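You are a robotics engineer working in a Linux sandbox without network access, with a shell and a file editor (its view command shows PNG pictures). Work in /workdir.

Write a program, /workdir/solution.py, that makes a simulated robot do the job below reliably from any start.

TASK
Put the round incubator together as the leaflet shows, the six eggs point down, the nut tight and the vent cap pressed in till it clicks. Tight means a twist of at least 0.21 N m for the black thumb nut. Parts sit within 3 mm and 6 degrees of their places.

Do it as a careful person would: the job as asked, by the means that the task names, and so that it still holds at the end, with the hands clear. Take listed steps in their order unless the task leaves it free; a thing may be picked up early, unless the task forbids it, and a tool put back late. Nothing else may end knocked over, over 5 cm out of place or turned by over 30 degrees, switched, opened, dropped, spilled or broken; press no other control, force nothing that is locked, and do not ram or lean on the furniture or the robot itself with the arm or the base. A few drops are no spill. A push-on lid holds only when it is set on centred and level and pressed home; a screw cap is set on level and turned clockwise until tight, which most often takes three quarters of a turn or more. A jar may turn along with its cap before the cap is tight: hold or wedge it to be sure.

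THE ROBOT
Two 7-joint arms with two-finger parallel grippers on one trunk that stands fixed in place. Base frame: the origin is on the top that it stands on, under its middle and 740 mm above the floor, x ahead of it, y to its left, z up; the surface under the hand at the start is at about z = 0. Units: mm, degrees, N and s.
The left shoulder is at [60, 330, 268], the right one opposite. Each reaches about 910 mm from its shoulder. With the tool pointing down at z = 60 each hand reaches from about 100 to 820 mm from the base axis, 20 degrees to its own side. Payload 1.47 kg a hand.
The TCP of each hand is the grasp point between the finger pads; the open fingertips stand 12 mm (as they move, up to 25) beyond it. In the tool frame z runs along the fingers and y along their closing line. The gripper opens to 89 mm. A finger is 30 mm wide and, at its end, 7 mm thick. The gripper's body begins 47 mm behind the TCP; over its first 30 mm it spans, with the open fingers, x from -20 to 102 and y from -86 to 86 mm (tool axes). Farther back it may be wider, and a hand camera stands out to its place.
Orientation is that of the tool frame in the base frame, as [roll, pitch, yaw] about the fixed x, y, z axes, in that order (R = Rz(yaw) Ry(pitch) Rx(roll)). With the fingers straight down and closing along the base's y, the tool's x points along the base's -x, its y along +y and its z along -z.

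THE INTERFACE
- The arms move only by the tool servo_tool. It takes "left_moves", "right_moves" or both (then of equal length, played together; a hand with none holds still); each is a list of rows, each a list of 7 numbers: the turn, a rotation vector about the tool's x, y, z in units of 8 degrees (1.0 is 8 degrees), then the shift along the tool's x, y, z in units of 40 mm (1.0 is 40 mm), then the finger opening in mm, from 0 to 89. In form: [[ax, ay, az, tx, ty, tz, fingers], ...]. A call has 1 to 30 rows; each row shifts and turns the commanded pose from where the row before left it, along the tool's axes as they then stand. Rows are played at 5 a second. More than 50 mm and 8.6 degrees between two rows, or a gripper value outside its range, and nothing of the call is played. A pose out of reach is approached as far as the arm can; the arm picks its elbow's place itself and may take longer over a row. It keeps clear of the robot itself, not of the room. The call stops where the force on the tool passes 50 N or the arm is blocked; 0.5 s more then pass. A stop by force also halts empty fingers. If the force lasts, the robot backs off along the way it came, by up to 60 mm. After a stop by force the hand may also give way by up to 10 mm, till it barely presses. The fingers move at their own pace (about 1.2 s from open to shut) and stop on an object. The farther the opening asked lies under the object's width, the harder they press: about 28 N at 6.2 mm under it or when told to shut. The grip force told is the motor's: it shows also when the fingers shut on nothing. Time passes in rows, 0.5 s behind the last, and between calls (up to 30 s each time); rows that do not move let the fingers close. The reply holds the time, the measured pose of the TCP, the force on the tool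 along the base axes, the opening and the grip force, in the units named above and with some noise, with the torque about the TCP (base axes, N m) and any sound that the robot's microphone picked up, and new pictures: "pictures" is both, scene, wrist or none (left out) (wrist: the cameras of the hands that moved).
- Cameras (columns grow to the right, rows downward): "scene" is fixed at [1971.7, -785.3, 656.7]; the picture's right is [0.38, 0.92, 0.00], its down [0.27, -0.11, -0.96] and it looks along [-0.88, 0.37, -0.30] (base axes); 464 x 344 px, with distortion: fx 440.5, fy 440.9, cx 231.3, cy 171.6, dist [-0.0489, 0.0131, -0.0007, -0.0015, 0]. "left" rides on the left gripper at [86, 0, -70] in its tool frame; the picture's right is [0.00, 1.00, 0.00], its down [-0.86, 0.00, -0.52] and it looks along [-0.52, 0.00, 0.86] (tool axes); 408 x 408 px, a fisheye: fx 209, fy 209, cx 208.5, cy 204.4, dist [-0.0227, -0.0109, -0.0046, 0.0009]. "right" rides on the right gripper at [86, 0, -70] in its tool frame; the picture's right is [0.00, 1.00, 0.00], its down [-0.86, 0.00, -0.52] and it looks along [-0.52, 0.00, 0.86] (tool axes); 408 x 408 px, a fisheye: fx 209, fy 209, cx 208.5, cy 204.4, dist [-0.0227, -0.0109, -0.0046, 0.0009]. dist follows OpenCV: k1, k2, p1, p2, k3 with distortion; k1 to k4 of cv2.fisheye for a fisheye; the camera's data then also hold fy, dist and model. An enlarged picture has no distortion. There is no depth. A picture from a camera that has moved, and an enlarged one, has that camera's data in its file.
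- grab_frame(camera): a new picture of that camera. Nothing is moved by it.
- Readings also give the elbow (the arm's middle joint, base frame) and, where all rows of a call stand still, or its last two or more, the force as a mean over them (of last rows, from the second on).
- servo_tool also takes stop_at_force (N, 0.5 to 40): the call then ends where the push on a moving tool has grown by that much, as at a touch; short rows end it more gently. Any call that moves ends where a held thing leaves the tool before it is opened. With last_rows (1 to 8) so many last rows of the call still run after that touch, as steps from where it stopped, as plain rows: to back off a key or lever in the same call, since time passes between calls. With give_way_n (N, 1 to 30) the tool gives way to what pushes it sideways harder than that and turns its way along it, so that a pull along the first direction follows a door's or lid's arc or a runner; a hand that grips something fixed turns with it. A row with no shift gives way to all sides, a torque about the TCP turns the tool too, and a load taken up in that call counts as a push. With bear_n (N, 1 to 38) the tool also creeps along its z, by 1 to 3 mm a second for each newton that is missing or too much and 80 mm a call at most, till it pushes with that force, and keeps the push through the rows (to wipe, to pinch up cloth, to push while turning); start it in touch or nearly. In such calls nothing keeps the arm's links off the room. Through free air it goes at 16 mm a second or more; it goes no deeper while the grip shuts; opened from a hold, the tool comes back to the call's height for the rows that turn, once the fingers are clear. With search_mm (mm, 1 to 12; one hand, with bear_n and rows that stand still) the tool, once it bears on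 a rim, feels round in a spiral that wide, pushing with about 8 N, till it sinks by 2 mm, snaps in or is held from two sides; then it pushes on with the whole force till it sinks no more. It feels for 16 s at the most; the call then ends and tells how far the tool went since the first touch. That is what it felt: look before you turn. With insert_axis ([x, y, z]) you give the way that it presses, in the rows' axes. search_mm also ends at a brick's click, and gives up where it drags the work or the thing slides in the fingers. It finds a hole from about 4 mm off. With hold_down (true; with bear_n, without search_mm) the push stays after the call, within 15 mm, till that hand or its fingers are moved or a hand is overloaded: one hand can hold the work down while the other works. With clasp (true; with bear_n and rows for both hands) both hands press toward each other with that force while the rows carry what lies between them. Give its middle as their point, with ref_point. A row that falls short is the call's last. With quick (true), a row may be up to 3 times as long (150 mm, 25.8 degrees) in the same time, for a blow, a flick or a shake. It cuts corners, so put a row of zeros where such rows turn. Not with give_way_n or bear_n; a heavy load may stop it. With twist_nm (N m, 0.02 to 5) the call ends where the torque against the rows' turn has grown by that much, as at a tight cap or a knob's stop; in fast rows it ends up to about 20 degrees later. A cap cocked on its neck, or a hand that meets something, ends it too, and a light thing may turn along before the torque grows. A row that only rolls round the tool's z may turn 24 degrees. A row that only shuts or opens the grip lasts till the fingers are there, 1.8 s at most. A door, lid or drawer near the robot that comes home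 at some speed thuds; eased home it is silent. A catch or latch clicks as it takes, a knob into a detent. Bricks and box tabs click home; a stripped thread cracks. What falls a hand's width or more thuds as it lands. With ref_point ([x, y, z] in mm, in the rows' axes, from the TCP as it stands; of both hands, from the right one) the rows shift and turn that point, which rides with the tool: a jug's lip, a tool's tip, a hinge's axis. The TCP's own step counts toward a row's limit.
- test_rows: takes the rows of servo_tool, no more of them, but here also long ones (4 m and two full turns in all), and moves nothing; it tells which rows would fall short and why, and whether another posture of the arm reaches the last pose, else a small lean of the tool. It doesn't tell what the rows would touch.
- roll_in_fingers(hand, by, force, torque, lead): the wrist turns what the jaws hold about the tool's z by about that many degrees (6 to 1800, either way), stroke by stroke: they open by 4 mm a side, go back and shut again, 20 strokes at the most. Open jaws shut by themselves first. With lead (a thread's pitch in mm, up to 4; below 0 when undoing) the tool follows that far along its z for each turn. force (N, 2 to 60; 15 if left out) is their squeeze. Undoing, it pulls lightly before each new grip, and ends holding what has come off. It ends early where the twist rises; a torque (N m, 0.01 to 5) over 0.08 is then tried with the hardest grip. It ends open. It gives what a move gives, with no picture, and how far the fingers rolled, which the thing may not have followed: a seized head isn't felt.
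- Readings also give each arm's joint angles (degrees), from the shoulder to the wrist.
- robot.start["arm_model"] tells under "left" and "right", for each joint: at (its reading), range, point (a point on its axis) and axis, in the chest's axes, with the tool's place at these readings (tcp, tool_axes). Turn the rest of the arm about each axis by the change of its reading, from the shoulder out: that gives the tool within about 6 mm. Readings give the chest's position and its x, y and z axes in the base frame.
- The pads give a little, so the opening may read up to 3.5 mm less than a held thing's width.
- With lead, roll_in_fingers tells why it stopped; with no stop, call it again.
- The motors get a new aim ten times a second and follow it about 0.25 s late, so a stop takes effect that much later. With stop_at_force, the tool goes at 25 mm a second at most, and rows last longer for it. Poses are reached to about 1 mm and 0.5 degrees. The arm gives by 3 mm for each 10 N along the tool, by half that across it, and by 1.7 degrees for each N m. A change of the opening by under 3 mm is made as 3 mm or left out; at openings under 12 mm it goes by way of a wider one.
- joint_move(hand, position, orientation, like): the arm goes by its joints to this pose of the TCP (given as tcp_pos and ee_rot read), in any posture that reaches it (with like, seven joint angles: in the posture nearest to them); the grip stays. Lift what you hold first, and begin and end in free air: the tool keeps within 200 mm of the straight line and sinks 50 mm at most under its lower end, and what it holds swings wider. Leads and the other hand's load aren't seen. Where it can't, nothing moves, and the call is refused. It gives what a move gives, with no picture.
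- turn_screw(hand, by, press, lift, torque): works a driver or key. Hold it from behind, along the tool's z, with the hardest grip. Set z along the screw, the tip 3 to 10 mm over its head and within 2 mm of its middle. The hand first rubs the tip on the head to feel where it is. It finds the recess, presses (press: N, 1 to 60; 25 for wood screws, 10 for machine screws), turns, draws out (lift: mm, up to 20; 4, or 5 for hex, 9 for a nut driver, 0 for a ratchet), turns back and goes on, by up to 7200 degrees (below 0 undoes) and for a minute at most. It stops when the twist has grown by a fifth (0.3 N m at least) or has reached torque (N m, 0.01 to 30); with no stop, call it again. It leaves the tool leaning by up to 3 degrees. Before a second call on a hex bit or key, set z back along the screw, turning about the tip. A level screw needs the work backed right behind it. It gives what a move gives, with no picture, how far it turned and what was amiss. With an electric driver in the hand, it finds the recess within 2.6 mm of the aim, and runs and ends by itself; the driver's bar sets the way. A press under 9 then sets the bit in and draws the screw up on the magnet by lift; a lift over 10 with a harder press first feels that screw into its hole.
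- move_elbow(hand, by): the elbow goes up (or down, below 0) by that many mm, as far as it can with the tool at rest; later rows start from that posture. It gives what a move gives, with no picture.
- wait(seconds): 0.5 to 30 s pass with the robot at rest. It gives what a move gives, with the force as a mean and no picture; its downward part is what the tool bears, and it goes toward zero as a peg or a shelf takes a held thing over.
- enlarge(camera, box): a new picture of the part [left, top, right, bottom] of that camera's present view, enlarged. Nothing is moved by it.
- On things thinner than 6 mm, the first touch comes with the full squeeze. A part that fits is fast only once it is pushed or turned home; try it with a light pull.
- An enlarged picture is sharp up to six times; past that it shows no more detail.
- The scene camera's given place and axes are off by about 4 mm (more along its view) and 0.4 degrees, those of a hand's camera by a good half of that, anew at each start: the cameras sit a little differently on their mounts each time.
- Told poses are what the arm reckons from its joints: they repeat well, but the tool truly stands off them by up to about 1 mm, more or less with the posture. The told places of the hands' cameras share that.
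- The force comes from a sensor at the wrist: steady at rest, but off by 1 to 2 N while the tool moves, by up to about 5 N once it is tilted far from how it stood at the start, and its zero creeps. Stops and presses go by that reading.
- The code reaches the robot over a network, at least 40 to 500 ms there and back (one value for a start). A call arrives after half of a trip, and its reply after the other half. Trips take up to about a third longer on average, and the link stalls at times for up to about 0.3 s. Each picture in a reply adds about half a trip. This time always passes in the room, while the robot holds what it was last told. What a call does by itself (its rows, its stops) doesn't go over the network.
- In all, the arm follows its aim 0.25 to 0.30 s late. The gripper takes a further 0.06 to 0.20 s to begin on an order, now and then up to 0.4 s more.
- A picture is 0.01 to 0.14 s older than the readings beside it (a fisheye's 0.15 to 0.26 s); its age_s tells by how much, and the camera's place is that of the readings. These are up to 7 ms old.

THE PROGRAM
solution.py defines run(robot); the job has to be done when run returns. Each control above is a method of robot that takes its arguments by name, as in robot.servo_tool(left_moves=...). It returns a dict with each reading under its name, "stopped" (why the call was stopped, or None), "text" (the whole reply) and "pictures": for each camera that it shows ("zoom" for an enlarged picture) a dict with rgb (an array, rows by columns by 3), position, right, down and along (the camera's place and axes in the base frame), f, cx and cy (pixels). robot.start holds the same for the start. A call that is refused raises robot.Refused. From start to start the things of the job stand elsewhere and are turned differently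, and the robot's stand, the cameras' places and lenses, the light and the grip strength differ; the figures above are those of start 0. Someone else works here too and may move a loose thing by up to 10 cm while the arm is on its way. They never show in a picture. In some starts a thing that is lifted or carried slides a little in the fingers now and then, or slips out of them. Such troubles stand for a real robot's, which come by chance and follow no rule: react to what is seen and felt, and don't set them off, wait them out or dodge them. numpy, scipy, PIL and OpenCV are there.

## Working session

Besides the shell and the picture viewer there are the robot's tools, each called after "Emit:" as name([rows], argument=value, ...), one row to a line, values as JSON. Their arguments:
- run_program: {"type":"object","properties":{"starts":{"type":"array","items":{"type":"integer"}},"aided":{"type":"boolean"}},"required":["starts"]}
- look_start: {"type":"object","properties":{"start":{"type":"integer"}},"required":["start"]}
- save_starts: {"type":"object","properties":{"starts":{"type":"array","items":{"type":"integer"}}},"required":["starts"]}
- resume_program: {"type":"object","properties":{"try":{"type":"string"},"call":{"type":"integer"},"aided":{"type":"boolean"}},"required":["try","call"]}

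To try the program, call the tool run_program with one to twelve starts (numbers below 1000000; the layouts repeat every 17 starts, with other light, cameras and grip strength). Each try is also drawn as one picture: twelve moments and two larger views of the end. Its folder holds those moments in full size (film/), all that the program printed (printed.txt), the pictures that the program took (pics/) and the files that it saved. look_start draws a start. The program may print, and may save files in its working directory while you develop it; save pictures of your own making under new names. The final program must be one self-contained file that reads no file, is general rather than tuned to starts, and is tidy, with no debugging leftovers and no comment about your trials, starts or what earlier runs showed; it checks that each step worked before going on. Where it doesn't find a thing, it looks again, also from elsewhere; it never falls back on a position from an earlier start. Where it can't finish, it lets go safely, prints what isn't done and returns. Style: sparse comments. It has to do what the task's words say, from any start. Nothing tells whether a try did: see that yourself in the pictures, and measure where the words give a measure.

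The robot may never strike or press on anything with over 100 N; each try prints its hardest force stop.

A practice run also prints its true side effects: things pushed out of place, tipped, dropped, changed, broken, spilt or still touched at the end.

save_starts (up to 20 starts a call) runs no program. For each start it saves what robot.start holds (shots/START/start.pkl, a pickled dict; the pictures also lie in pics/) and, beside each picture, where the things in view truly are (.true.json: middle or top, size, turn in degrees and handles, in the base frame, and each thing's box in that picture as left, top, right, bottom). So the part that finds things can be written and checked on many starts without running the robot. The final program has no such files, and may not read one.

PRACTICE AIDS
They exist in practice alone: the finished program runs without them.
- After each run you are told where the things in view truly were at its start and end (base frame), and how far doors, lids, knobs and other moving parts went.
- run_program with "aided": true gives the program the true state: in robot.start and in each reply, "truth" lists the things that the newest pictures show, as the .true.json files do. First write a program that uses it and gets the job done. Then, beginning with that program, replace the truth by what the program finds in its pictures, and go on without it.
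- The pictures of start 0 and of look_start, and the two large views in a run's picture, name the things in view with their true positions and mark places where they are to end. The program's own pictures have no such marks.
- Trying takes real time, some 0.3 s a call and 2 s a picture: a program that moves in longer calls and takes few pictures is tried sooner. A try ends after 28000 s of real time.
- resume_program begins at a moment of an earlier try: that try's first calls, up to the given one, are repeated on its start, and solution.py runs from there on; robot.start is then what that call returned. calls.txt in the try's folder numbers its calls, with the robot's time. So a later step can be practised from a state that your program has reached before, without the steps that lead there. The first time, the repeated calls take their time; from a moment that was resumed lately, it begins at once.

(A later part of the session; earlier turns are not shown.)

```bash
cd /workdir && cat src/40_pictures.py src/45_fitting.py
```

```text
# ---------------------------------------------------------------- pictures

WOOD = np.array([0.30, -0.31])      # the table's log(red / green) and log(blue / green) in neutral light


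@dataclass
class Eye:
    """What has been learnt about one camera."""
    mount: np.ndarray = field(default_factory=lambda: np.zeros(6))
    casts: list = field(default_factory=list)


def ramp(value, none, full):
    return np.clip((value - none) / (full - none), 0, 1)


class Lens:
    """Where a camera stands and how it projects."""

    def __init__(self, data, eye, tool):
        self.data, self.eye, self.tool = data, eye, tool
        self.told = pose(np.array([data["right"], data["down"], data["along"]]).T, data["position"])

    def frame(self, mount=None):
        mount = self.eye.mount if mount is None else mount
        return nudged(self.told, (np.reshape(mount, (2, 3)) @ self.tool[:3, :3].T).ravel())

    def project(self, points, mount=None):
        data = self.data
        x, y, z = np.moveaxis(apply(inverse(self.frame(mount)), points), -1, 0)
        off_axis = np.maximum(np.hypot(x, y), 1e-6)
        angle = np.arctan2(off_axis, z)
        if data.get("model") == "fisheye":
            angle = np.minimum(angle, 1.4)
            radius = angle * np.polyval([*data["dist"][::-1], 1], angle ** 2)
        else:
            radius = np.tan(np.minimum(angle, 1.2))
            if data.get("dist") is not None:
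                radius = radius * np.polyval([*data["dist"][1::-1], 1], np.minimum(radius, 1) ** 2)
        scale = radius / off_axis
        return np.stack([data["cx"] + data["f"] * x * scale, data["cy"] + data.get("fy", data["f"]) * y * scale], -1)

    def scale(self, points):
        """Pixels to the millimetre."""
        return self.data["f"] / norm(points - self.told[:3, 3])


class Picture(Lens):
    def __init__(self, data, eye, tool):
        super().__init__(data, eye, tool)
        rgb = data["rgb"].astype(np.float32)
        self.wide = data.get("dist") is not None
        self.image = cv2.GaussianBlur(rgb, (0, 0), 0.8)
        red, green, blue = cv2.split(np.log(cv2.GaussianBlur(rgb, (0, 0), 1.0 if self.wide else 1.8) + 4))
        self.chroma, self.light = np.dstack([red - green, blue - green]), green
        self.clear = np.ones(green.shape, np.uint8)
        if data.get("model") == "fisheye":
            rows, columns = np.indices(green.shape)
            self.clear[np.hypot(columns - data["cx"], rows - data["cy"]) > 218] = 0
        self.shares, self.slopes = {}, {}
        self.blockers = ()          # solids that may stand between the camera and what is looked for

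    def hide(self, points, margin=0):
        """Marks the picture of a convex body as not to be used."""
        ahead = points[apply(inverse(self.told), points)[:, 2] > 5]
        if len(ahead) > 2:
            hull = cv2.convexHull(np.round(self.project(ahead)).astype(np.int32))
            cv2.fillConvexPoly(self.clear, hull, 0)
            cv2.polylines(self.clear, [hull], True, 0, 1 + 2 * int(margin * self.scale(ahead).mean()))

    def hide_balls(self, balls):
        for ball in balls[norm(balls[:, :3] - self.told[:3, 3]) > balls[:, 3] + 5]:
            self.hide(ball[:3] + ball[3] * SPHERE)

    def hide_gripper(self, tool, opening):
        tip, half = fingertip(opening), opening / 2
        for side in (-1, 1):
            for x, y, z in ((15, 7.5, (0, 22, 45)), (8, 13.5, (11, 25, 45))):
                self.hide(apply(tool, list(product((-x, x), (side * half, side * (half + y)), tip - np.array(z)))), 1.2)
        self.hide_balls(placed(gripper_balls(opening), tool)[gripper_balls(opening)[:, 3] > 6])
        self.hide(apply(tool, list(product((0, 22), np.linspace(-42, 42, 7), (-47, -58, -70)))), 1)

    def hide_solids(self, solids):
        for x, y, _, radius, bottom, top, _ in solids:
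            self.hide(np.vstack([polar(radius, np.arange(0, 360, 30), z) + (x, y, 0) for z in (bottom, top)]))

    def without(self, stand):
        """The same picture with the leaflet's stand hidden."""
        other = copy(self)
        other.clear = self.clear.copy()
        across = np.linspace(-STAND_HALF_WIDTH, STAND_HALF_WIDTH, 7)
        for end, sides in product(STAND[1:], zip(across, across[1:])) if stand else ():
            other.hide(apply(stand.pose, [(x, *yz) for x in sides for yz in np.linspace(STAND[0], end, 5)]), 3)
        return other

    def sample(self, image, pixels):
        rows = pixels.astype(np.float32).reshape((-1,) + pixels.shape[-2:])
        values = cv2.remap(image.astype(np.float32, copy=False), rows, None, cv2.INTER_LINEAR)
        return values.reshape(pixels.shape[:-1] + image.shape[2:])

    def edge_strength(self, pixels, normals, colour=None, spread=1):
        """How sharply the picture, or its share of a colour, changes along the normals; 0 where it is hidden."""
        if (colour, spread) not in self.slopes:
            image = self.image if colour is None else 100 * cv2.GaussianBlur(self.share(colour), (0, 0), 1.2)[..., None]
            down, right = np.gradient(image, axis=(0, 1))
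            slopes = np.dstack([(right * right).sum(2), 2 * (right * down).sum(2), (down * down).sum(2)])
            self.slopes[colour, spread] = cv2.blur(slopes, (spread, spread))
        slopes = self.sample(self.slopes[colour, spread] * self.clear[..., None], pixels)
        x, y = normals[..., 0], normals[..., 1]
        return np.sqrt(np.abs(slopes[..., 0] * x * x + slopes[..., 1] * x * y + slopes[..., 2] * y * y))

    def learn_cast(self):
        """Notes how the table's colour comes out in this camera."""
        pixels = self.project(plane((100, -300), (800, 300), 10, 0))
        chroma = self.sample(self.chroma, pixels)[self.sample(self.clear, pixels) > 0]
        wood = chroma[norm(chroma - WOOD) < 0.2]
        if len(wood) > 400:
            self.eye.casts.append(np.median(wood, 0) - WOOD)

    def share(self, colour):
        """How well each pixel fits a colour, from 0 to 1."""
        if colour not in self.shares:
            u, v = np.moveaxis(self.chroma - (np.median(self.eye.casts, 0) if self.eye.casts else 0), -1, 0)
            wood = ramp(u, 0.11, 0.17) * ramp(v, -0.08, -0.15) * ramp(v, -0.6, -0.5) * ramp(u + v, 0.24, 0.16)
            lit = self.light[(wood > 0.5) & (self.clear > 0)]
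            light = self.light - (np.median(lit) if len(lit) > 500 else 4.5)
            neutral = ramp(np.abs(u), 0.18, 0.1) * ramp(np.abs(v + 0.04), 0.26, 0.18)
            self.shares = {name: share.astype(np.float32) for name, share in {
                "wood": wood,
                "table": wood * ramp(u, 0.19, 0.24),
                "ground": np.maximum(wood, ramp(u, -0.04, -0.1) * ramp(v, -0.25, -0.35) * ramp(v - u, 0, -0.1)),
                "blue": ramp(v - 0.3 * u, 0.1, 0.22) * ramp(u, 0, -0.1) * ramp(v, 0.04, 0.12),
                "teal": ramp(u, -0.16, -0.32) * ramp(v, 0.12, 0.04) * ramp(v - u, 0, 0.12),
                "orange": ramp(v, -0.46, -0.62) * ramp(u, 0.2, 0.3),
                "red": ramp(u + v, 0.16, 0.32) * ramp(u, 0.2, 0.3),
                "egg": ramp(u, -0.04, -0.11) * ramp(u, -0.36, -0.28) * ramp(np.abs(v + 0.02), 0.2, 0.13)
                * ramp(light, -0.35, -0.1),
                "black": ramp(u - v, 0.4, 0.2) * ramp(np.abs(u), 0.25, 0.15) * ramp(v, 0.25, 0.15)
                * ramp(light, 0.25, 0),
                "pale": neutral * ramp(light, -0.5, -0.2),
            }.items()}
        return self.shares[colour]


SPHERE = np.vstack([polar(np.cos(e), np.arange(0, 360, 45), np.sin(e)) for e in np.linspace(-1.2, 1.2, 5)])


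def plane(low, high, step, z):
    x, y = np.meshgrid(np.arange(low[0], high[0], step), np.arange(low[1], high[1], step), indexing="ij")
    return np.dstack([x, y, np.full(x.shape, z)]).astype(float)


def disc(radius):
    size = np.arange(-np.ceil(radius), np.ceil(radius) + 1)
    return ramp(np.hypot(*np.meshgrid(size, size)), radius + 0.5, radius - 0.5).astype(np.float32)


def band(inner, outer):
    kernel = disc(outer)
    if inner > 0:
        kernel -= np.pad(disc(inner), (len(kernel) - len(disc(inner))) // 2)
    return kernel / kernel.sum()



# ---------------------------------------------------------------- fitting shapes to edges

def polygon(radius, z):
    """The corners of a round part's section."""
    return polar(radius, np.linspace(0, 360, 32 if radius > 50 else 24, endpoint=False), z)


def rim_marks(radius, z, x, y):
    corners = polygon(radius, z) + (x, y, 0)
    sides, count = np.roll(corners, -1, 0) - corners, 1 + int(radius / 20)
    return np.vstack([np.c_[corners + sides * (i + 0.5) / count, sides] for i in range(count)])


def silhouette(kind, camera, count):
    """Points around a body as it is seen from the camera's place, with their tangents."""
    body = np.vstack([polygon(*section) for section in kind.outline])
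    along, *across = np.linalg.svd([kind.middle - camera])[2]
    flat = (body - camera) @ np.transpose(across) / ((body - camera) @ along)[:, None]
    corners = cv2.convexHull((1000 * flat).astype(np.float32), returnPoints=False).ravel()
    corners = np.r_[corners, corners[0]]
    way = np.r_[0, np.cumsum(norm(np.diff(flat[corners], axis=0)))]
    points, ahead, behind = (
        np.transpose([np.interp((np.arange(count) + lead) / count * way[-1] % way[-1], way, axis)
                      for axis in body[corners].T]) for lead in (0, 0.3, -0.3))
    rays = (points - camera) / norm(points - camera)[:, None]
    return np.c_[points, ahead - behind - rays * ((ahead - behind) * rays).sum(1, keepdims=True)]


def marks_of(thing, picture):
    """The edges that a thing should show in a picture: rows of a point and its tangent, in the thing's frame."""
    if thing.name == "stand":
        return stand_points(15)[1]
    kind, camera = thing.kind, apply(inverse(thing.pose), picture.told[:3, 3])
    marks = [silhouette(kind, camera, 64 if kind.radius < 50 else 120)] if kind.outline else []
    marks = np.vstack(marks + [rim_marks(*rim) for rim in kind.rims])
    rays = (camera - marks[:, :3]) / norm(camera - marks[:, :3])[:, None]
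    along = marks[:, None, :3] + rays[:, None] * np.cumsum(np.linspace(2.5, 7, 22))[:, None]
    seen = np.ones(len(marks), bool)
    if kind.turns:
        seen &= solid_distances(np.array(kind.solids), along).min((1, 2)) > -1
    if len(picture.blockers):
        seen &= solid_distances(picture.blockers, apply(thing.pose, along)).min((1, 2)) > 0.5
    return marks[seen] if seen.any() else marks[:1]


def drawn(marks, poses, lens):
    """Where marks fall in a picture, and their normals there."""
    pixels = lens.project(apply(poses, marks[:, :3]))
    tangents = lens.project(apply(poses, marks[:, :3] + 0.01 * marks[:, 3:])) - pixels
    return pixels, tangents[..., ::-1] * (1, -1) / np.maximum(norm(tangents), 1e-9)[..., None]


def around(start, reach, step, turns=(0,), axes=np.eye(4)):
    """Poses shifted about in the plane of the first two axes, and turned about the third."""
    span = step * np.arange(-(reach // step), reach // step + 1)
    shifts = np.array(list(product(span, span))) @ axes[:3, :2].T
    poses = np.repeat([nudged(start, np.r_[0, 0, 0, angle * axes[:3, 2]]) for angle in turns], len(shifts), 0)
    poses[:, :3, 3] += np.tile(shifts, (len(turns), 1))
    return poses


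def search(thing, pictures, reach, step, turns=(0,), axes=np.eye(4), colour=None):
    """Gives a thing the pose around its present one that lies best on the pictures' edges."""
    poses, score = around(thing.pose, reach, step, turns, axes), 0
    for picture in pictures:
        spread = 1 + 2 * int(step * picture.scale(thing.middle) / 2)
        strength = picture.edge_strength(*drawn(marks_of(thing, picture), poses, picture), colour, spread)
        score = score + (strength / (strength + 10)).mean(1)
    thing.pose = poses[np.argmax(score)]


def nearest_edges(picture, pixels, normals, reach, colour):
    """How far along each normal the edge lies, and whether there is one."""
    offsets = np.arange(-np.ceil(reach) - 1, np.ceil(reach) + 1.1, 0.5)
    along = pixels[:, None] + normals[:, None] * offsets[:, None]
    profile = cv2.GaussianBlur(picture.edge_strength(along, normals[:, None], colour), (5, 1), 1.2)
    before, here, after = profile[:, :-2], profile[:, 1:-1], profile[:, 2:]
    peaks = here * (here >= before) * (here > after) * np.exp(-(offsets[1:-1] / reach) ** 2)
    best = np.arange(len(pixels)), np.argmax(peaks, 1)
    fine = 0.25 * (before - after)[best] / np.minimum((before - 2 * here + after)[best], -1e-6)
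    clear = picture.sample(picture.clear, along).min(1) > 0.5
    return offsets[1:-1][best[1]] + fine, clear & (peaks[best] > 0) & (here[best] > 3), clear


def freedoms(x=0.0, y=0.0, z=0.0, roll=0.0, pitch=0.0, yaw=0.0, axes=np.eye(4), pivot=(0, 0, 0)):
    """The ways in which a pose may change, each as large as is usual; the pivot is given from its origin."""
    sizes = np.diag([x, y, z, roll, pitch, yaw])
    changes = sizes[sizes.any(1)] @ np.kron(np.eye(2), axes[:3, :3].T)
    changes[:, :3] += np.cross(pivot, np.radians(changes[:, 3:]))
    return changes


def fit(thing, pictures, freedom, reaches=(2.5, 1.5, 1.0, 0.7), colour=None, calibrate=False):
    """Moves a thing, and with calibrate the camera on its mount, onto the edges; gives the share that it meets."""
    mounting = freedoms(2.5, 2.5, 2.5, 0.3, 0.3, 0.3)
    start, count = thing.pose, len(freedom)
    values = np.zeros(count + 6 * calibrate)
    if calibrate:
        values[count:] = pictures[0].eye.mount / np.diag(mounting)

    def misses(values):
        moved = nudged(start, values[:count] @ freedom)
        mount = values[count:] @ mounting if calibrate else None
        return np.concatenate([((picture.project(apply(moved, points), mount) - edges) * normals).sum(1)
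                               for picture, points, edges, normals in matches])

    for reach in reaches:
        matches, widths, expected = [], [], 0
        for picture in pictures:
            marks = marks_of(thing, picture)
            pixels, normals = drawn(marks, thing.pose, picture)
            width = max(1.5, reach * picture.scale(thing.pose[:3, 3]))
            offsets, found, clear = nearest_edges(picture, pixels, normals, width, colour)
            if found.any():
                matches.append((picture, marks[found, :3], (pixels + normals * offsets[:, None])[found], normals[found]))
                widths += [width] * found.sum()
            expected += clear.sum()
        if len(widths) < 12:
            return 0.0
        widths, miss = np.array(widths), misses(values)
        slopes = np.transpose([(misses(values + 0.01 * unit) - miss) / 0.01 for unit in np.eye(len(values))])
        change = np.zeros(len(values))
        for _ in range(8):
            weights = 0.3 / (0.15 + (0.3 * widths) ** 2 * (0.3 + ((miss + slopes @ change) / (0.3 * widths)) ** 2))
            change = -np.linalg.solve(slopes.T * weights @ slopes + np.eye(len(values)), slopes.T * weights @ miss + values)
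        values = values + change
        thing.pose = nudged(start, values[:count] @ freedom)
        if calibrate:
            pictures[0].eye.mount = values[count:] @ mounting
    return float(np.exp(-(misses(values) / (0.6 * widths)) ** 2).sum() / max(expected, 30))
```

```bash
cd /workdir && cat src/50_finding.py src/60_rig.py
```

```text
# ---------------------------------------------------------------- finding things

class Table:
    """Where the table top reaches, and where it has been seen bare."""
    STEP = 5

    def __init__(self, pictures):
        self.grid = plane((-300, -1000), (1400, 1000), self.STEP, 0)
        views = sum(p.sample(p.share("table") * p.clear, p.project(self.grid)) > 0.6 for p in pictures)
        bare = cv2.morphologyEx(np.uint8(views >= 2), cv2.MORPH_OPEN, np.ones((7, 7)))
        _, patches, sizes, _ = cv2.connectedComponentsWithStats(bare)
        if len(sizes) < 2:
            raise Trouble("the table is not in sight")
        top = np.zeros_like(bare)
        cv2.fillConvexPoly(top, cv2.convexHull(cv2.findNonZero(np.uint8(patches == 1 + np.argmax(sizes[1:, 4])))), 1)
        self.bare = views >= 1
        self.inside = self.STEP * cv2.distanceTransform(top, cv2.DIST_L2, 5)

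    def depth(self, points):
        """How far inside the edge the points lie."""
        cells = np.round((points[..., :2] - self.grid[0, 0, :2]) / self.STEP).astype(int)
        cells = np.clip(cells, 0, np.array(self.inside.shape) - 1)
        return self.inside[cells[..., 0], cells[..., 1]]


def stand_points(spacing):
    """Points on the stand's board and foot, and rows of a point and its tangent along their edges."""
    across = np.linspace(-STAND_HALF_WIDTH, STAND_HALF_WIDTH, round(420 / spacing) + 1)
    faces, edges = [], []
    for end in STAND[1:]:
        side = np.linspace(STAND[0], end, round(norm(end - STAND[0]) / spacing) + 1)
        along = np.r_[0, end - STAND[0]] / norm(end - STAND[0])
        faces += [(x, *yz) for x in across for yz in side]
        edges += [(x, *yz, *along) for x in across[[0, -1]] for yz in side[1:-1]]
        edges += [(x, *yz, 1, 0, 0) for x in across[1:-1] for yz in side[[0, -1]]]
    return np.array(faces), np.array(edges)


def find_stand(pictures, table):
    """The leaflet's stand: it is pale, has long straight edges, and no ground shows through it."""
    step, rim, brush = 3 * table.STEP, 20, np.ones((5, 5))
    cells = np.array([table.grid[::3, ::3] + (0, 0, z) for z in range(0, 330, step)])
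    through = pale = border = 0
    for picture in pictures:
        ground, sheet = (cv2.morphologyEx(np.uint8(picture.share(colour) * picture.clear > 0.5), cv2.MORPH_OPEN, brush)
                         for colour in ("ground", "pale"))
        off_edge = cv2.distanceTransform(1 - (cv2.dilate(ground, brush) & cv2.dilate(sheet, brush)), cv2.DIST_L2, 3)
        pixels, scale = picture.project(cells), picture.scale(cells)
        through = through + (picture.sample(cv2.distanceTransform(ground, cv2.DIST_L2, 3), pixels) > 12 * scale)
        pale = pale + picture.sample(sheet, pixels)
        border = border + (picture.sample(99 - off_edge, pixels) > 99 - 8 * scale)
    solid = np.float32(np.minimum(pale, 3) / 6 - np.minimum(through, 2))
    border = np.float32(np.minimum(border, 5) / 5 * (through == 0))
    places = cells[0, rim:-rim, rim:-rim]
    beyond = table.depth(places) < 20

    def gathered(volume, points):
        steps = np.clip(np.round(points / step).astype(int), (-rim, -rim, 0), (rim, rim, len(volume) - 1))
        return sum(volume[z, rim + x:, rim + y:][:len(places), :places.shape[1]] for x, y, z in steps) / len(steps)

    faces, edges = stand_points(50)
    guesses = []
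    for roll, heading in product((0, 10, -10, 60, 75, 90, 120, -99), range(0, 360, 6)):
        turned = turn(z=heading) @ turn(x=roll)
        turned[2, 3] = -apply(turned, faces)[:, 2].min()
        score = gathered(solid, apply(turned, faces)) + gathered(border, apply(turned, edges[:, :3])) - 9 * beyond
        place = places[np.unravel_index(np.argmax(score), score.shape)]
        guesses.append((score.max() - abs(roll) / 1000, Thing("stand", shift(*place) @ turned)))

    def refined(guess):
        score, stand = guess
        fit(stand, pictures, freedoms(15, 15, 3, 3, 2, 4), (20, 14, 10, 7), "ground")
        met = fit(stand, pictures, freedoms(5, 5, 2, 2, 2, 2), (6, 5), "ground")
        return met + 0.3 * score - tilt_of(stand.pose) / 2000

    score, stand = max(sorted(guesses, key=lambda guess: -guess[0])[:6], key=refined)
    return stand if score > 0.45 else None


def find_holder(pictures, table, others):
    """The egg holder: a pale plate with six wells."""
    pale = sum(p.sample(p.share("pale") * p.clear, p.project(table.grid + (0, 0, 10))) for p in pictures)
    covered = np.float32(np.minimum(pale, 3) / 3 * (table.inside > 0) - table.bare)
    for other in others:
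        covered[norm(table.grid - other.pose[:3, 3]) < other.kind.radius] = 0
    best = (0.3, None)
    for heading in range(0, 180, 5):
        local = apply(turn(z=-heading), plane((-120, -120), (121, 121), table.STEP, 0))
        plate = np.float32((np.abs(local[..., :2]) < (98, 64)).all(-1))
        score = cv2.filter2D(covered, -1, plate / plate.sum())
        if score.max() > best[0]:
            place = table.grid[np.unravel_index(np.argmax(score), score.shape)]
            best = score.max(), Thing("holder", shift(*place) @ turn(z=heading))
    if best[1]:
        search(best[1], pictures, 12, 3, (-6, -3, 0, 3, 6))
        fit(best[1], pictures, freedoms(4, 4, yaw=3), (3, 2))
    return best[1]


def spots(name, pictures, table, others, centre=(490, 0, 0), reach=760, count=4):
    """The likeliest places where a kind of thing stands beside the others, as (score, position), best first."""
    kind = KINDS[name]
    step = 2.0 if reach < 200 and kind.radius < 50 else 4.0
    height = {"carousel": 14, "dome": 90}.get(name, kind.middle[2])
    grid = plane(np.subtract(centre, reach), np.add(centre, reach), step, centre[2] + height)
    core = band(17 * (name == "dome") / step, (1 if kind.radius > 23 else 0.8) * kind.radius / step)
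    halo = band((kind.radius + 6) / step, (kind.radius + 16) / step)
    hits, bare = [], []
    for picture in pictures:
        pixels = picture.project(grid)
        clear = picture.sample(picture.clear, pixels)
        colour, wood = (picture.sample(picture.share(colour), pixels) * clear for colour in (kind.colour, "wood"))
        beside = clear - wood if name == "nut" else colour
        hits.append(cv2.filter2D(colour, -1, core) / np.maximum(cv2.filter2D(clear, -1, core), 0.7)
                    - cv2.filter2D(beside, -1, halo) / np.maximum(cv2.filter2D(clear, -1, halo), 0.3) / 2)
        bare.append(cv2.filter2D(wood, -1, core))
    best = min(3, (len(pictures) + 1) // 2)
    score = np.sort(hits, 0)[-best:].mean(0) - np.sort(bare, 0)[-best:].mean(0) - 9 * (table.depth(grid) == 0)
    for other in others:
        if other.name != "holder" or name != "egg":
            for x, y, _, radius, *_ in solids_of(other):
                score[np.hypot(grid[..., 0] - x, grid[..., 1] - y) < radius + kind.radius - 12] = -9
    found = []
    for _ in range(count):
        cell = np.unravel_index(np.argmax(score), score.shape)
        found.append((float(score[cell]), np.r_[grid[cell][:2], centre[2]]))
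        score[norm(grid - grid[cell]) < 1.6 * kind.radius] = -9
    return found


def best_views(thing, pictures, count=5):
    def worth(picture):
        pixels = picture.project(thing.middle + thing.kind.radius * SPHERE)
        return picture.sample(picture.clear, pixels).mean() ** 2 * picture.scale(thing.middle)
    return sorted(pictures, key=worth)[-count:]


def match(thing, pictures, reach=9, turned=False):
    """Fits a thing that is about where it is thought to be; gives the share of its edges that are met."""
    pictures, kind = best_views(thing, pictures), thing.kind
    if turned and kind.turns:
        search(thing, pictures, reach, 3, np.arange(-180 / kind.turns, 180 / kind.turns, 3))
    yaw = 3 * bool(kind.turns)
    search(thing, pictures, reach, 3, colour=kind.colour)
    fit(thing, pictures, freedoms(4, 4, yaw=yaw), (5, 3), kind.colour)
    search(thing, pictures, 6.5, np.clip(2 / pictures[-1].scale(thing.middle), 0.8, 3))
    met = fit(thing, pictures, freedoms(4, 4, 0.5, yaw=yaw))
    if turned and thing.name == "base":
        def panel(base):
            points = apply(base, [(110, y, 40) for y in (-20, 0, 20)])
            return sum(p.sample(p.share("teal"), p.project(points)).sum() for p in pictures)
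        thing.pose = max((thing.pose @ turn(z=angle) for angle in (0, 120, 240)), key=panel)
    return met


def resting_poses(thing, level):
    """The ways in which a small thing may rest with its middle where it is: upright first, then on its side."""
    kind, (x, y, _) = thing.kind, thing.middle
    side = turn(y=84 if thing.name == "egg" else 90) @ shift(*-kind.middle)
    return [shift(x, y, level)] + [shift(x, y, level + kind.radius) @ turn(z=a) @ side for a in range(0, 360, 45)]


def examine(thing, pictures, level, in_cup=False):
    """Finds out how a loose thing rests at a level, and where exactly; gives the share of its edges that are met."""
    if thing.kind.radius > 23:
        return match(thing, pictures)
    pictures, trials = best_views(thing, pictures), []
    for start in resting_poses(thing, level)[:1 if in_cup else None]:
        trial = Thing(thing.name, start)
        met = match(trial, pictures)
        if in_cup:
            tilting = freedoms(2, 2, 0.5, 7, 7, pivot=thing.kind.middle)
            met = fit(trial, pictures, tilting, (3, 2.5, 2, 1.5, 1, 0.7, 0.7))
        elif trials:
            turning = freedoms(2, 2, yaw=20, pivot=trial.middle - trial.pose[:3, 3])
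            met = fit(trial, pictures, turning, (4, 3, 2, 1.5, 1, 0.7)) - 0.06
        trials.append((met, trial.pose))
        if met > 0.8 and len(trials) == 1 and not pictures[-1].wide:
            break
    met, best = max(trials, key=lambda trial: trial[0])
    thing.pose = best @ turn(z=bearing((inverse(best) @ thing.pose)[:, 0]))
    return met


# ---------------------------------------------------------------- the controls

class Rig:
    """The robot's controls in terms of poses and pictures."""

    def __init__(self, robot):
        self.robot, self.readings = robot, robot.start
        self.arms = {hand: Arm(robot.start["arm_model"][hand], robot.start) for hand in HANDS}
        self.eyes = {camera: Eye() for camera in (*HANDS, "scene")}
        self.lenses = {hand: Lens(robot.start["pictures"][hand], self.eyes[hand], self.tool(hand)) for hand in HANDS}
        self.opening = dict.fromkeys(HANDS, 89.0)

    def call(self, control, **arguments):
        try:
            reply = getattr(self.robot, control)(**arguments)
        except self.robot.Refused as refusal:
            raise Trouble(f"{control} was refused: {refusal}") from refusal
        self.readings = {**self.readings, **reply}
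        return reply

    def read(self, hand, name):
        return np.array(self.readings[f"{hand}_{name}"], float)

    def tool(self, hand):
        rotation = Rotation.from_euler("xyz", self.read(hand, "ee_rot"), degrees=True)
        return pose(rotation.as_matrix(), self.read(hand, "tcp_pos"))

    def joints(self, hand):
        return self.read(hand, "joint angles")

    def width(self, hand):
        return float(self.read(hand, "gripper_width"))

    def gripping(self, hand):
        return self.read(hand, "grip_force") > 4 and self.width(hand) > 15

    def rows(self, hand, path):
        steps = [inverse(a) @ b for a, b in zip([self.tool(hand), *path], path)]
        return [[*(rotation_vector(step) / 8).tolist(), *(step[:3, 3] / 40).tolist(), float(self.opening[hand])]
                for step in steps]

    def move(self, hand, *waypoints, stride=45.0, twirl=8.0, **options):
        """Goes straight from waypoint to waypoint; gives the last reply."""
        rows = self.rows(hand, spaced([self.tool(hand), *waypoints], stride, twirl))
        rows.append([0.0] * 6 + rows[-1][6:])
        for first in range(0, len(rows), 30):
            reply = self.call("servo_tool", **{f"{hand}_moves": rows[first:first + 30]}, **options)
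            if reply["stopped"]:
                break
        return reply

    def go(self, hand, *waypoints, within=3.0, **options):
        """Moves through free air, and makes sure that the tool has arrived."""
        end = waypoints[-1]
        for _ in range(3):
            stopped = self.move(hand, *waypoints, **options)["stopped"]
            miss = norm(self.tool(hand)[:3, 3] - end[:3, 3]) + norm(rotation_vector(inverse(end) @ self.tool(hand)))
            if stopped or miss > 25:
                raise Trouble(f"the {hand} hand did not get through: {stopped or 'out of reach'}")
            if miss < within:
                return
            waypoints = [end]
        if miss > within + 3:
            raise Trouble(f"the {hand} hand falls short")

    def can_follow(self, hand, path):
        path = path[::-1][::len(path) // 30 + 1][::-1]
        return f"{hand} hand would fall short" not in self.call("test_rows", **{f"{hand}_moves": self.rows(hand, path)})

    def swing(self, hand, target, like):
        """Goes by the joints, high over the table."""
        orientation = Rotation.from_matrix(target[:3, :3]).as_euler("xyz", degrees=True)
        reply = self.call("joint_move", hand=hand, position=target[:3, 3].tolist(), orientation=orientation.tolist(),
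                          like=like.tolist())
        if reply["stopped"]:
            raise Trouble(f"the {hand} arm was stopped: {reply['stopped']}")

    def grip(self, hand, opening):
        self.opening[hand] = opening
        self.call("servo_tool", **{f"{hand}_moves": [[0.0] * 6 + [float(opening)]]})
        return self.width(hand)

    def body(self, hand):
        """Balls that fill an arm and its gripper."""
        return np.vstack([self.arms[hand].link_balls(self.joints(hand)),
                          placed(gripper_balls(self.width(hand)), self.tool(hand))])

    def frame(self, hand):
        """A hand camera's whole view, without the robot."""
        picture = Picture(self.call("grab_frame", camera=hand)["pictures"][hand], self.eyes[hand], self.tool(hand))
        picture.hide_solids(MAST)
        for side, arm in self.arms.items():
            picture.hide_gripper(self.tool(side), self.width(side))
            picture.hide_balls(arm.link_balls(self.joints(side))[5 * (side == hand):])
            picture.hide_solids(arm.column)
        picture.learn_cast()
        return picture

    def zoom(self, hand, centre, radius):
        """An enlarged view of a ball of space, without the fingers."""
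        lens = self.lenses[hand]
        centre = apply(lens.tool @ inverse(self.tool(hand)), centre)
        size = np.array(lens.data["rgb"].shape[1::-1])
        half = np.clip(lens.data["f"] * np.arctan(radius * lens.scale(centre) / lens.data["f"]), 34, 125)
        middle = np.clip(lens.project(centre), half, size - half)
        box = np.r_[middle - half, middle + half].round().astype(int).tolist()
        data = self.call("enlarge", camera=hand, box=box)["pictures"]["zoom"]
        picture = Picture(data, self.eyes[hand], self.tool(hand))
        picture.hide_gripper(self.tool(hand), self.width(hand))
        return picture
```

```bash
cd /workdir && cat src/70_planning.py src/80_bench.py
```

```text
# ---------------------------------------------------------------- planning

HIGH = 400          # at this height the hands are clear of everything on the table
BACK_OFF = 75       # from here a hand looks at what it is about to grip


@dataclass
class Plan:
    """How one hand takes a thing to a goal."""
    thing: Thing
    hand: str
    grasp: np.ndarray       # the tool in the thing's frame
    entry: tuple            # the pose that the hand comes down from, and the arm's posture there
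    path: list
    goal: np.ndarray        # the thing's pose at the end
    final: bool


def grips(thing):
    """Tool poses that grip a thing with a level closing line."""
    kind, leans = thing.kind, (0, 12, 24, 36, 45, 53, 60, -12, -24, -36)
    headings = bearing(thing.pose[:, 0]) + (np.arange(30, 360, 60) if kind.turns else np.arange(0, 360, 15))
    if tilt_of(thing.pose) > 6:
        headings, leans = bearing(thing.pose[:, 2]) + np.array([0, 180]), range(-42, 61, 6)
    tools = []
    for heading, lean in product(headings, leans):
        sine, cosine = np.sin(np.radians(lean)), np.cos(np.radians(lean))
        pad = np.array([-8 * sine, 0, fingertip(kind.width) - 6 - 4 * abs(sine)])
        height = np.interp(abs(lean), (0, 55), kind.tips) + (6 + 4 * abs(sine)) * cosine + (15 - 8 * abs(sine)) * abs(sine)
        if tilt_of(thing.pose) > 45 and thing.name != "egg":
            height = kind.middle[2] + 3
        tools.append(shift(*apply(thing.pose, (0, 0, height))) @ pointing_down(heading, lean) @ shift(*-pad))
    return np.array(tools)


def lean_of(tools):
    return np.degrees(np.arccos(np.clip(-tools[..., 2, 2], -1, 1)))


def strain(arm, tools):
    """How awkward tool poses are for an arm."""
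    wrists = apply(tools, [(0, 0, -247)])[:, 0] - arm.shoulder
    stretch = norm(wrists)
    roll = np.abs(wrapped(bearing(wrists.T) - bearing(-tools[:, :3, 1].T) + 90))
    awkward = (np.maximum(stretch - 640, 0) / 3 + np.maximum(260 - stretch, 0) / 3 + stretch / 100 + roll / 40
               + np.maximum(roll - 130, 0) / 3)
    return np.where((stretch > 728) | (stretch < 150) | (roll > 162), np.inf, awkward)


def crowding(obstacles, opening, tools, way_out):
    """How tight it is around open fingers at the tool poses and on their way out."""
    balls = gripper_balls(opening)
    tight = np.where(obstacles.tool_room(balls, tools) < 0.5, np.inf, 0.0)
    if np.isfinite(tight).any():
        free = np.isfinite(tight)
        room = np.min([obstacles.tool_room(balls, way_out(tools[free], d)) for d in (9, 25, 50, BACK_OFF)], 0)
        tight[free] = np.where(room < 1.5, np.inf, 90 / np.clip(room, 1, 9) - 10)
    return tight


def upward(tools, distance):
    return shift(z=distance) @ tools


def backward(tools, distance):
    return tools @ shift(z=-distance)


def passable(arm, obstacles, joints, path):
    """The arm's posture at the end of a path along which its links stay clear, or None."""
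    postures = arm.follow(joints, path)
    return postures[-1] if postures and obstacles.arm_room(arm, postures) > 6 else None


def way_up(arm, obstacles, joints, start, opening):
    """A straight way from start to a pose high over the table: that pose and the posture there, or None."""
    inward = np.r_[arm.shoulder[:2] - start[:2, 3], 0] / norm(arm.shoulder[:2] - start[:2, 3])
    aside, balls = np.cross(inward, (0, 0, 1)), gripper_balls(opening)
    least = min(8, obstacles.tool_room(balls, start) - 1)
    for pull, swerve in sorted(product((0, 70, 140, 220, -80), (0, -90, 90, -180, 180)), key=norm):
        top = shift(*(pull * inward + swerve * aside + (0, 0, HIGH - start[2, 3]))) @ start
        path = spaced([start, top], 30)
        if strain(arm, top[None])[0] < 35 and obstacles.tool_room(balls, path).min() > least:
            posture = passable(arm, obstacles, joints, path)
            if posture is not None:
                return top, posture
    return None


def way_across(arm, obstacles, joints, start, end, hand_balls, load_balls, hover):
    """A low way to carry something from start to a pose over end: the path and the posture at its end, or None."""
    balls = np.vstack([hand_balls, load_balls])
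    rolls = [wrapped(heading_of(tool) - bearing(tool[:3, 3] - arm.shoulder)) for tool in (start, end)]
    leans = [pose((turn(z=-heading_of(tool)) @ tool)[:3, :3]) for tool in (start, end)]
    span = end[:3, 3] - start[:3, 3]
    count = int(max(norm(span[:2]) / 22, abs(rolls[1] - rolls[0]) / 7, 6))
    for bulge in (0, 70, -70, 150, -150, 240, -240):
        level = []
        for share in np.linspace(0, 1, count + 1):
            place = start[:3, 3] + share * span + np.sin(np.pi * share) * polar(bulge, bearing(span) + 90)
            heading = bearing(place - arm.shoulder) + rolls[0] + share * (rolls[1] - rolls[0])
            level.append(shift(*place[:2]) @ turn(z=heading) @ between(*leans, share))
        level, heights = np.array(level), np.full(count + 1, np.inf)
        lowest = min(start[2, 3], end[2, 3]) + 16
        for height in np.arange(lowest, lowest + 190, 12):
            blocked = np.isinf(heights)
            if blocked.any():
                heights[blocked] = np.where(obstacles.tool_room(balls, upward(level[blocked], height)) > 13, height, np.inf)
        if np.isinf(heights).any():
            continue
        heights[[0, -1]] = np.maximum(heights[[0, -1]], (start[2, 3] + 16, end[2, 3] + hover))
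        heights = np.minimum(np.maximum.accumulate(heights), np.maximum.accumulate(heights[::-1])[::-1])
        heights = (heights - 14 * np.maximum(np.abs(np.arange(count + 1)[:, None] - np.arange(count + 1)) - 1, 0)).max(1)
        path = [upward(tool, height) for tool, height in zip(level, heights)]
        if (obstacles.tool_room(balls, spaced(path, 15)).min() > 8
                and obstacles.tool_room(hand_balls, spaced([start, path[0]], 15) + spaced([end, path[-1]], 15)).min() > 1):
            posture = passable(arm, obstacles, joints, spaced([start, *path], 40, 15))
            if posture is not None:
                return path, posture
    return None


def way_in(arm, obstacles, tool, opening):
    """How the arm gets down to a grip: its posture there and its entry; or None."""
    for swivel in (0, -25, 25, -50, 50):
        joints = arm.posture(tool, swivel)
        hover = backward(tool, BACK_OFF)
        posture = None if joints is None else passable(arm, obstacles, joints, [tool, *spaced([tool, hover], 40)])
        entry = None if posture is None else way_up(arm, obstacles, posture, hover, opening)
        if entry:
            return joints, entry
    return None


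def handy_goals(arm, obstacles, thing, tool, goals, extras):
    """The few best goals for a thing that is held with the tool at this pose."""
    ends = goals @ inverse(thing.pose) @ tool
    costs = extras + strain(arm, ends) + np.abs(wrapped(bearing(ends[:, :3, 1].T) - bearing(tool[:, 1]))) / 60
    order = [i for i in np.argsort(costs)[:160] if np.isfinite(costs[i])]
    costs = costs[order] + crowding(obstacles, thing.kind.release, ends[order], upward) if order else []
    return [goals[order[i]] for i in np.argsort(costs)[:4] if np.isfinite(costs[i])]


def way_to(arm, obstacles, thing, tool, joints, goals):
    """The path to the first of the goals to which a held thing can be carried, and that goal; or None."""
    grasp = inverse(thing.pose) @ tool
    for goal in goals:
        way = way_across(arm, obstacles, joints, tool, goal @ grasp, gripper_balls(thing.kind.width),
                         carried_balls(thing, grasp), thing.kind.lead + 20)
        if way and passable(arm, obstacles, way[1], spaced([way[0][-1], goal @ grasp], 40)) is not None:
            return way[0], goal
    return None


def plan_move(bench, thing, goals, extras, most_lean, final):
    """The handiest way to take a thing to one of the goals, each of which has an extra cost; or None."""
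    kind, tools, choices = thing.kind, grips(thing), []
    upright = lean_of(inverse(thing.pose) @ tools)
    for hand, arm in bench.rig.arms.items():
        costs = strain(arm, tools) + lean_of(tools) / 3 + (tools[:, 2, 0] < -0.1) * lean_of(tools) / 6
        costs += min(strain(arm, goals @ pointing_down(0)[None] @ shift(z=-30)))
        costs += max(0, 340 - norm(thing.middle[:2] - arm.shoulder[:2] * (1, -1))) / 6 + max(
            0, 160 - thing.middle[0]) / 6 * (thing.middle[1] * arm.shoulder[1] < 0)
        costs[upright > most_lean] = np.inf
        for bad_hand, bad in thing.refused:
            likeness = norm((tools - bad)[:, :3, :3].reshape(-1, 9))
            costs += np.where(likeness < 0.1, np.inf, np.interp(likeness, (0.2, 1), (40, 6))) if bad_hand == hand else 0
        usable = np.flatnonzero(np.isfinite(costs))
        if len(usable):
            costs[usable] += crowding(bench.obstacles(hand), kind.opening, tools[usable], backward) + final * upright[usable] / 3
        choices += [(costs[i], hand, i) for i in usable if np.isfinite(costs[i])]

    for _, hand, index in sorted(choices)[:70]:
        arm, obstacles, tool = bench.rig.arms[hand], bench.obstacles(hand, thing), tools[index]
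        handy = handy_goals(arm, obstacles, thing, tool, goals, extras)
        approach = handy and way_in(arm, obstacles, tool, kind.opening)
        way = approach and way_to(arm, obstacles, thing, tool, approach[0], handy)
        if way:
            return Plan(thing, hand, inverse(thing.pose) @ tool, approach[1], *way, final)
    return None


# ---------------------------------------------------------------- what is known of the table

def outlook(arm, inward, radius, lean):
    """A pose high over the table, at a bearing towards the other arm and a distance from the shoulder."""
    heading = -inward * np.sign(arm.shoulder[1])
    return shift(*(polar(radius, heading, HIGH) + arm.shoulder * (1, 1, 0))) @ pointing_down(heading, lean)


PARKED = (-10, 310, 0)
AIMS = ("mount", "stand up", "lay down")


class Bench:
    """The things on the table, and the plans for moving them."""

    def __init__(self, rig):
        self.rig = rig
        self.things, self.stand, self.table = [], None, None

    def named(self, name):
        return [thing for thing in self.things if thing.name == name]

    def mounted(self, *names):
        return [thing for name in names for thing in self.named(name) if thing.seat is not None]

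    @property
    def base(self):
        return self.named("base")[0]

    def obstacles(self, hand, without=None):
        """What a hand has to avoid while the other one is parked."""
        other = self.rig.arms[HANDS[hand == "left"]]
        parked = outlook(other, *PARKED)
        body = np.vstack([other.link_balls(other.posture(parked)), placed(gripper_balls(89), parked)[-5:]])
        fixed = np.vstack([MAST, other.column, balls_as_solids(body)])
        things = [thing for thing in self.things if thing is not without]
        return Obstacles(things, self.stand and self.stand.pose, fixed, self.rig.arms[hand].column)

    def blockers(self, thing):
        """The opaque solids around a thing."""
        solids = np.vstack([MAST[:8]] + [solids_of(other)[-1 if other.name == "dome" else 0:]
                                         for other in self.things if other is not thing])
        return solids[norm(solids[:, :2] - thing.pose[:2, 3]) < solids[:, 3] + thing.kind.radius + 80]

    def free_seats(self, thing):
        return [seat for seat in SEATS[thing.name] if all(gap(seat, other.seat) > 20 for other in self.mounted(thing.name))]

    def free_places(self, thing):
        """Places on the bare table from where a hand can take the thing to the base, each with a cost."""
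        radius = max(solid[3] for solid in thing.kind.solids)
        places = self.table.grid[::4, ::4][self.table.inside[::4, ::4] > max(radius + 35, 90)]
        handy = np.zeros(len(places), bool)
        for arm in self.rig.arms.values():
            if norm((self.base.pose[:3, 3] - arm.shoulder)[:2]) < 600:
                handy |= np.abs(norm((places - arm.shoulder)[:, :2]) - 450) < 190
        places = places[handy & (places[:, 0] > 180)]
        obstacles = self.obstacles("left", thing)
        room = obstacles.room(np.c_[places + (0, 0, 20), np.full(len(places), radius)], table=False)
        costs = (norm(places - thing.pose[:3, 3]) + norm(places - self.base.pose[:3, 3]) / 2) / 25 + 700 / np.clip(room, 1, 70)
        chosen = []
        for i in np.argsort(costs):
            if room[i] > 14 and len(chosen) < 14 and all(norm(places[i] - place) > 50 for _, place in chosen):
                chosen.append((costs[i], places[i]))
        return chosen

    def goals(self, thing, aim):
        """The poses in which a thing is mounted, stood up or laid down as it is, and the extra cost of each."""
        if aim == "mount":
            angles = range(0, 360, 360 // (thing.kind.turns or 24))
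            goals = [(self.base.pose @ seat @ turn(z=angle), 0) for seat in self.free_seats(thing) for angle in angles]
        else:
            stance = np.eye(4) if aim == "stand up" else shift(*-thing.middle[:2], thing.kind.radius - thing.middle[2]) @ thing.pose
            goals = [(shift(*place) @ turn(z=angle) @ stance, cost)
                     for cost, place in self.free_places(thing) for angle in range(0, 360, 15)]
        return [np.array(column) for column in zip(*goals)] if aim != "lay down" or tilt_of(thing.pose) > 45 else []

    def plan(self, things):
        """A plan that mounts one of the things, or else one that sets it down where it is easier to take."""
        stages = ("mount", 25), ("stand up", 61), ("mount", 61), ("lay down", 180)
        for (aim, lean), thing in product(stages, things):
            goals = self.goals(thing, aim)
            plan = goals and plan_move(self, thing, *goals, lean, aim == "mount")
            if plan:
                return plan
        raise Trouble(f"no way to take the {things[0].name} was found")

    def plan_onward(self, hand, thing, aims):
        """A plan for what the hand already holds."""
        arm, obstacles, tool = self.rig.arms[hand], self.obstacles(hand, thing), self.rig.tool(hand)
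        for aim in aims:
            goals = self.goals(thing, aim)
            handy = goals and handy_goals(arm, obstacles, thing, tool, *goals)
            way = handy and way_to(arm, obstacles, thing, tool, self.rig.joints(hand), handy)
            if way:
                return Plan(thing, hand, inverse(thing.pose) @ tool, (), *way, aim == "mount")
        raise Trouble(f"no way onward with the {thing.name} was found")

    def level_of(self, thing):
        """The height on which a thing stands, and whether it may lean there, as in one of the holder's wells."""
        if gap(thing.pose, self.base.pose) < 90:
            return thing.pose[2, 3], True
        wells = [apply(holder.pose, (*well, 0)) for holder in self.named("holder") for well in WELLS]
        in_well = thing.name == "egg" and any(norm(well[:2] - thing.middle[:2]) < 16 for well in wells)
        return 4.0 * in_well, in_well

    def take_stock(self, pictures):
        """Finds the stand and all that is not mounted yet in views of the whole table."""
        self.table = Table(pictures)
        self.stand = find_stand(pictures, self.table)
        views = [picture.without(self.stand) for picture in pictures]
        self.things = [thing for thing in self.things if thing.seat is not None]
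        for name, count in COUNTS.items():
            missing, found = count - len(self.named(name)), []
            for score, place in spots(name, views, self.table, self.things, count=missing + 2) if missing else ():
                if score > 0.35:
                    thing = Thing(name, shift(*place))
                    found.append((score + match(thing, views, turned=True), thing))
            self.things += [thing for score, thing in sorted(found, key=lambda pair: -pair[0])[:missing] if score > 0.8]
            if name == "dome":
                self.things += filter(None, [find_holder(views, self.table, self.things)])

    def refine(self, pictures):
        """Measures everything in the same views again, now that the cameras are known better."""
        if self.stand:
            fit(self.stand, pictures, freedoms(5, 5, 2, 2, 2, 2), (6, 5, 4), "ground")
        views = [picture.without(self.stand) for picture in pictures]
        for thing in self.things:
            if thing.name == "egg":
                examine(thing, views, *self.level_of(thing))
            elif thing.name not in ("base", "holder"):
                match(thing, views)

    def follow(self, reference):
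        """Moves the base and all that is mounted on it along with one of these parts."""
        base = reference.pose @ inverse(reference.seat)
        for thing in self.mounted(*KINDS):
            thing.pose = base @ thing.seat
```

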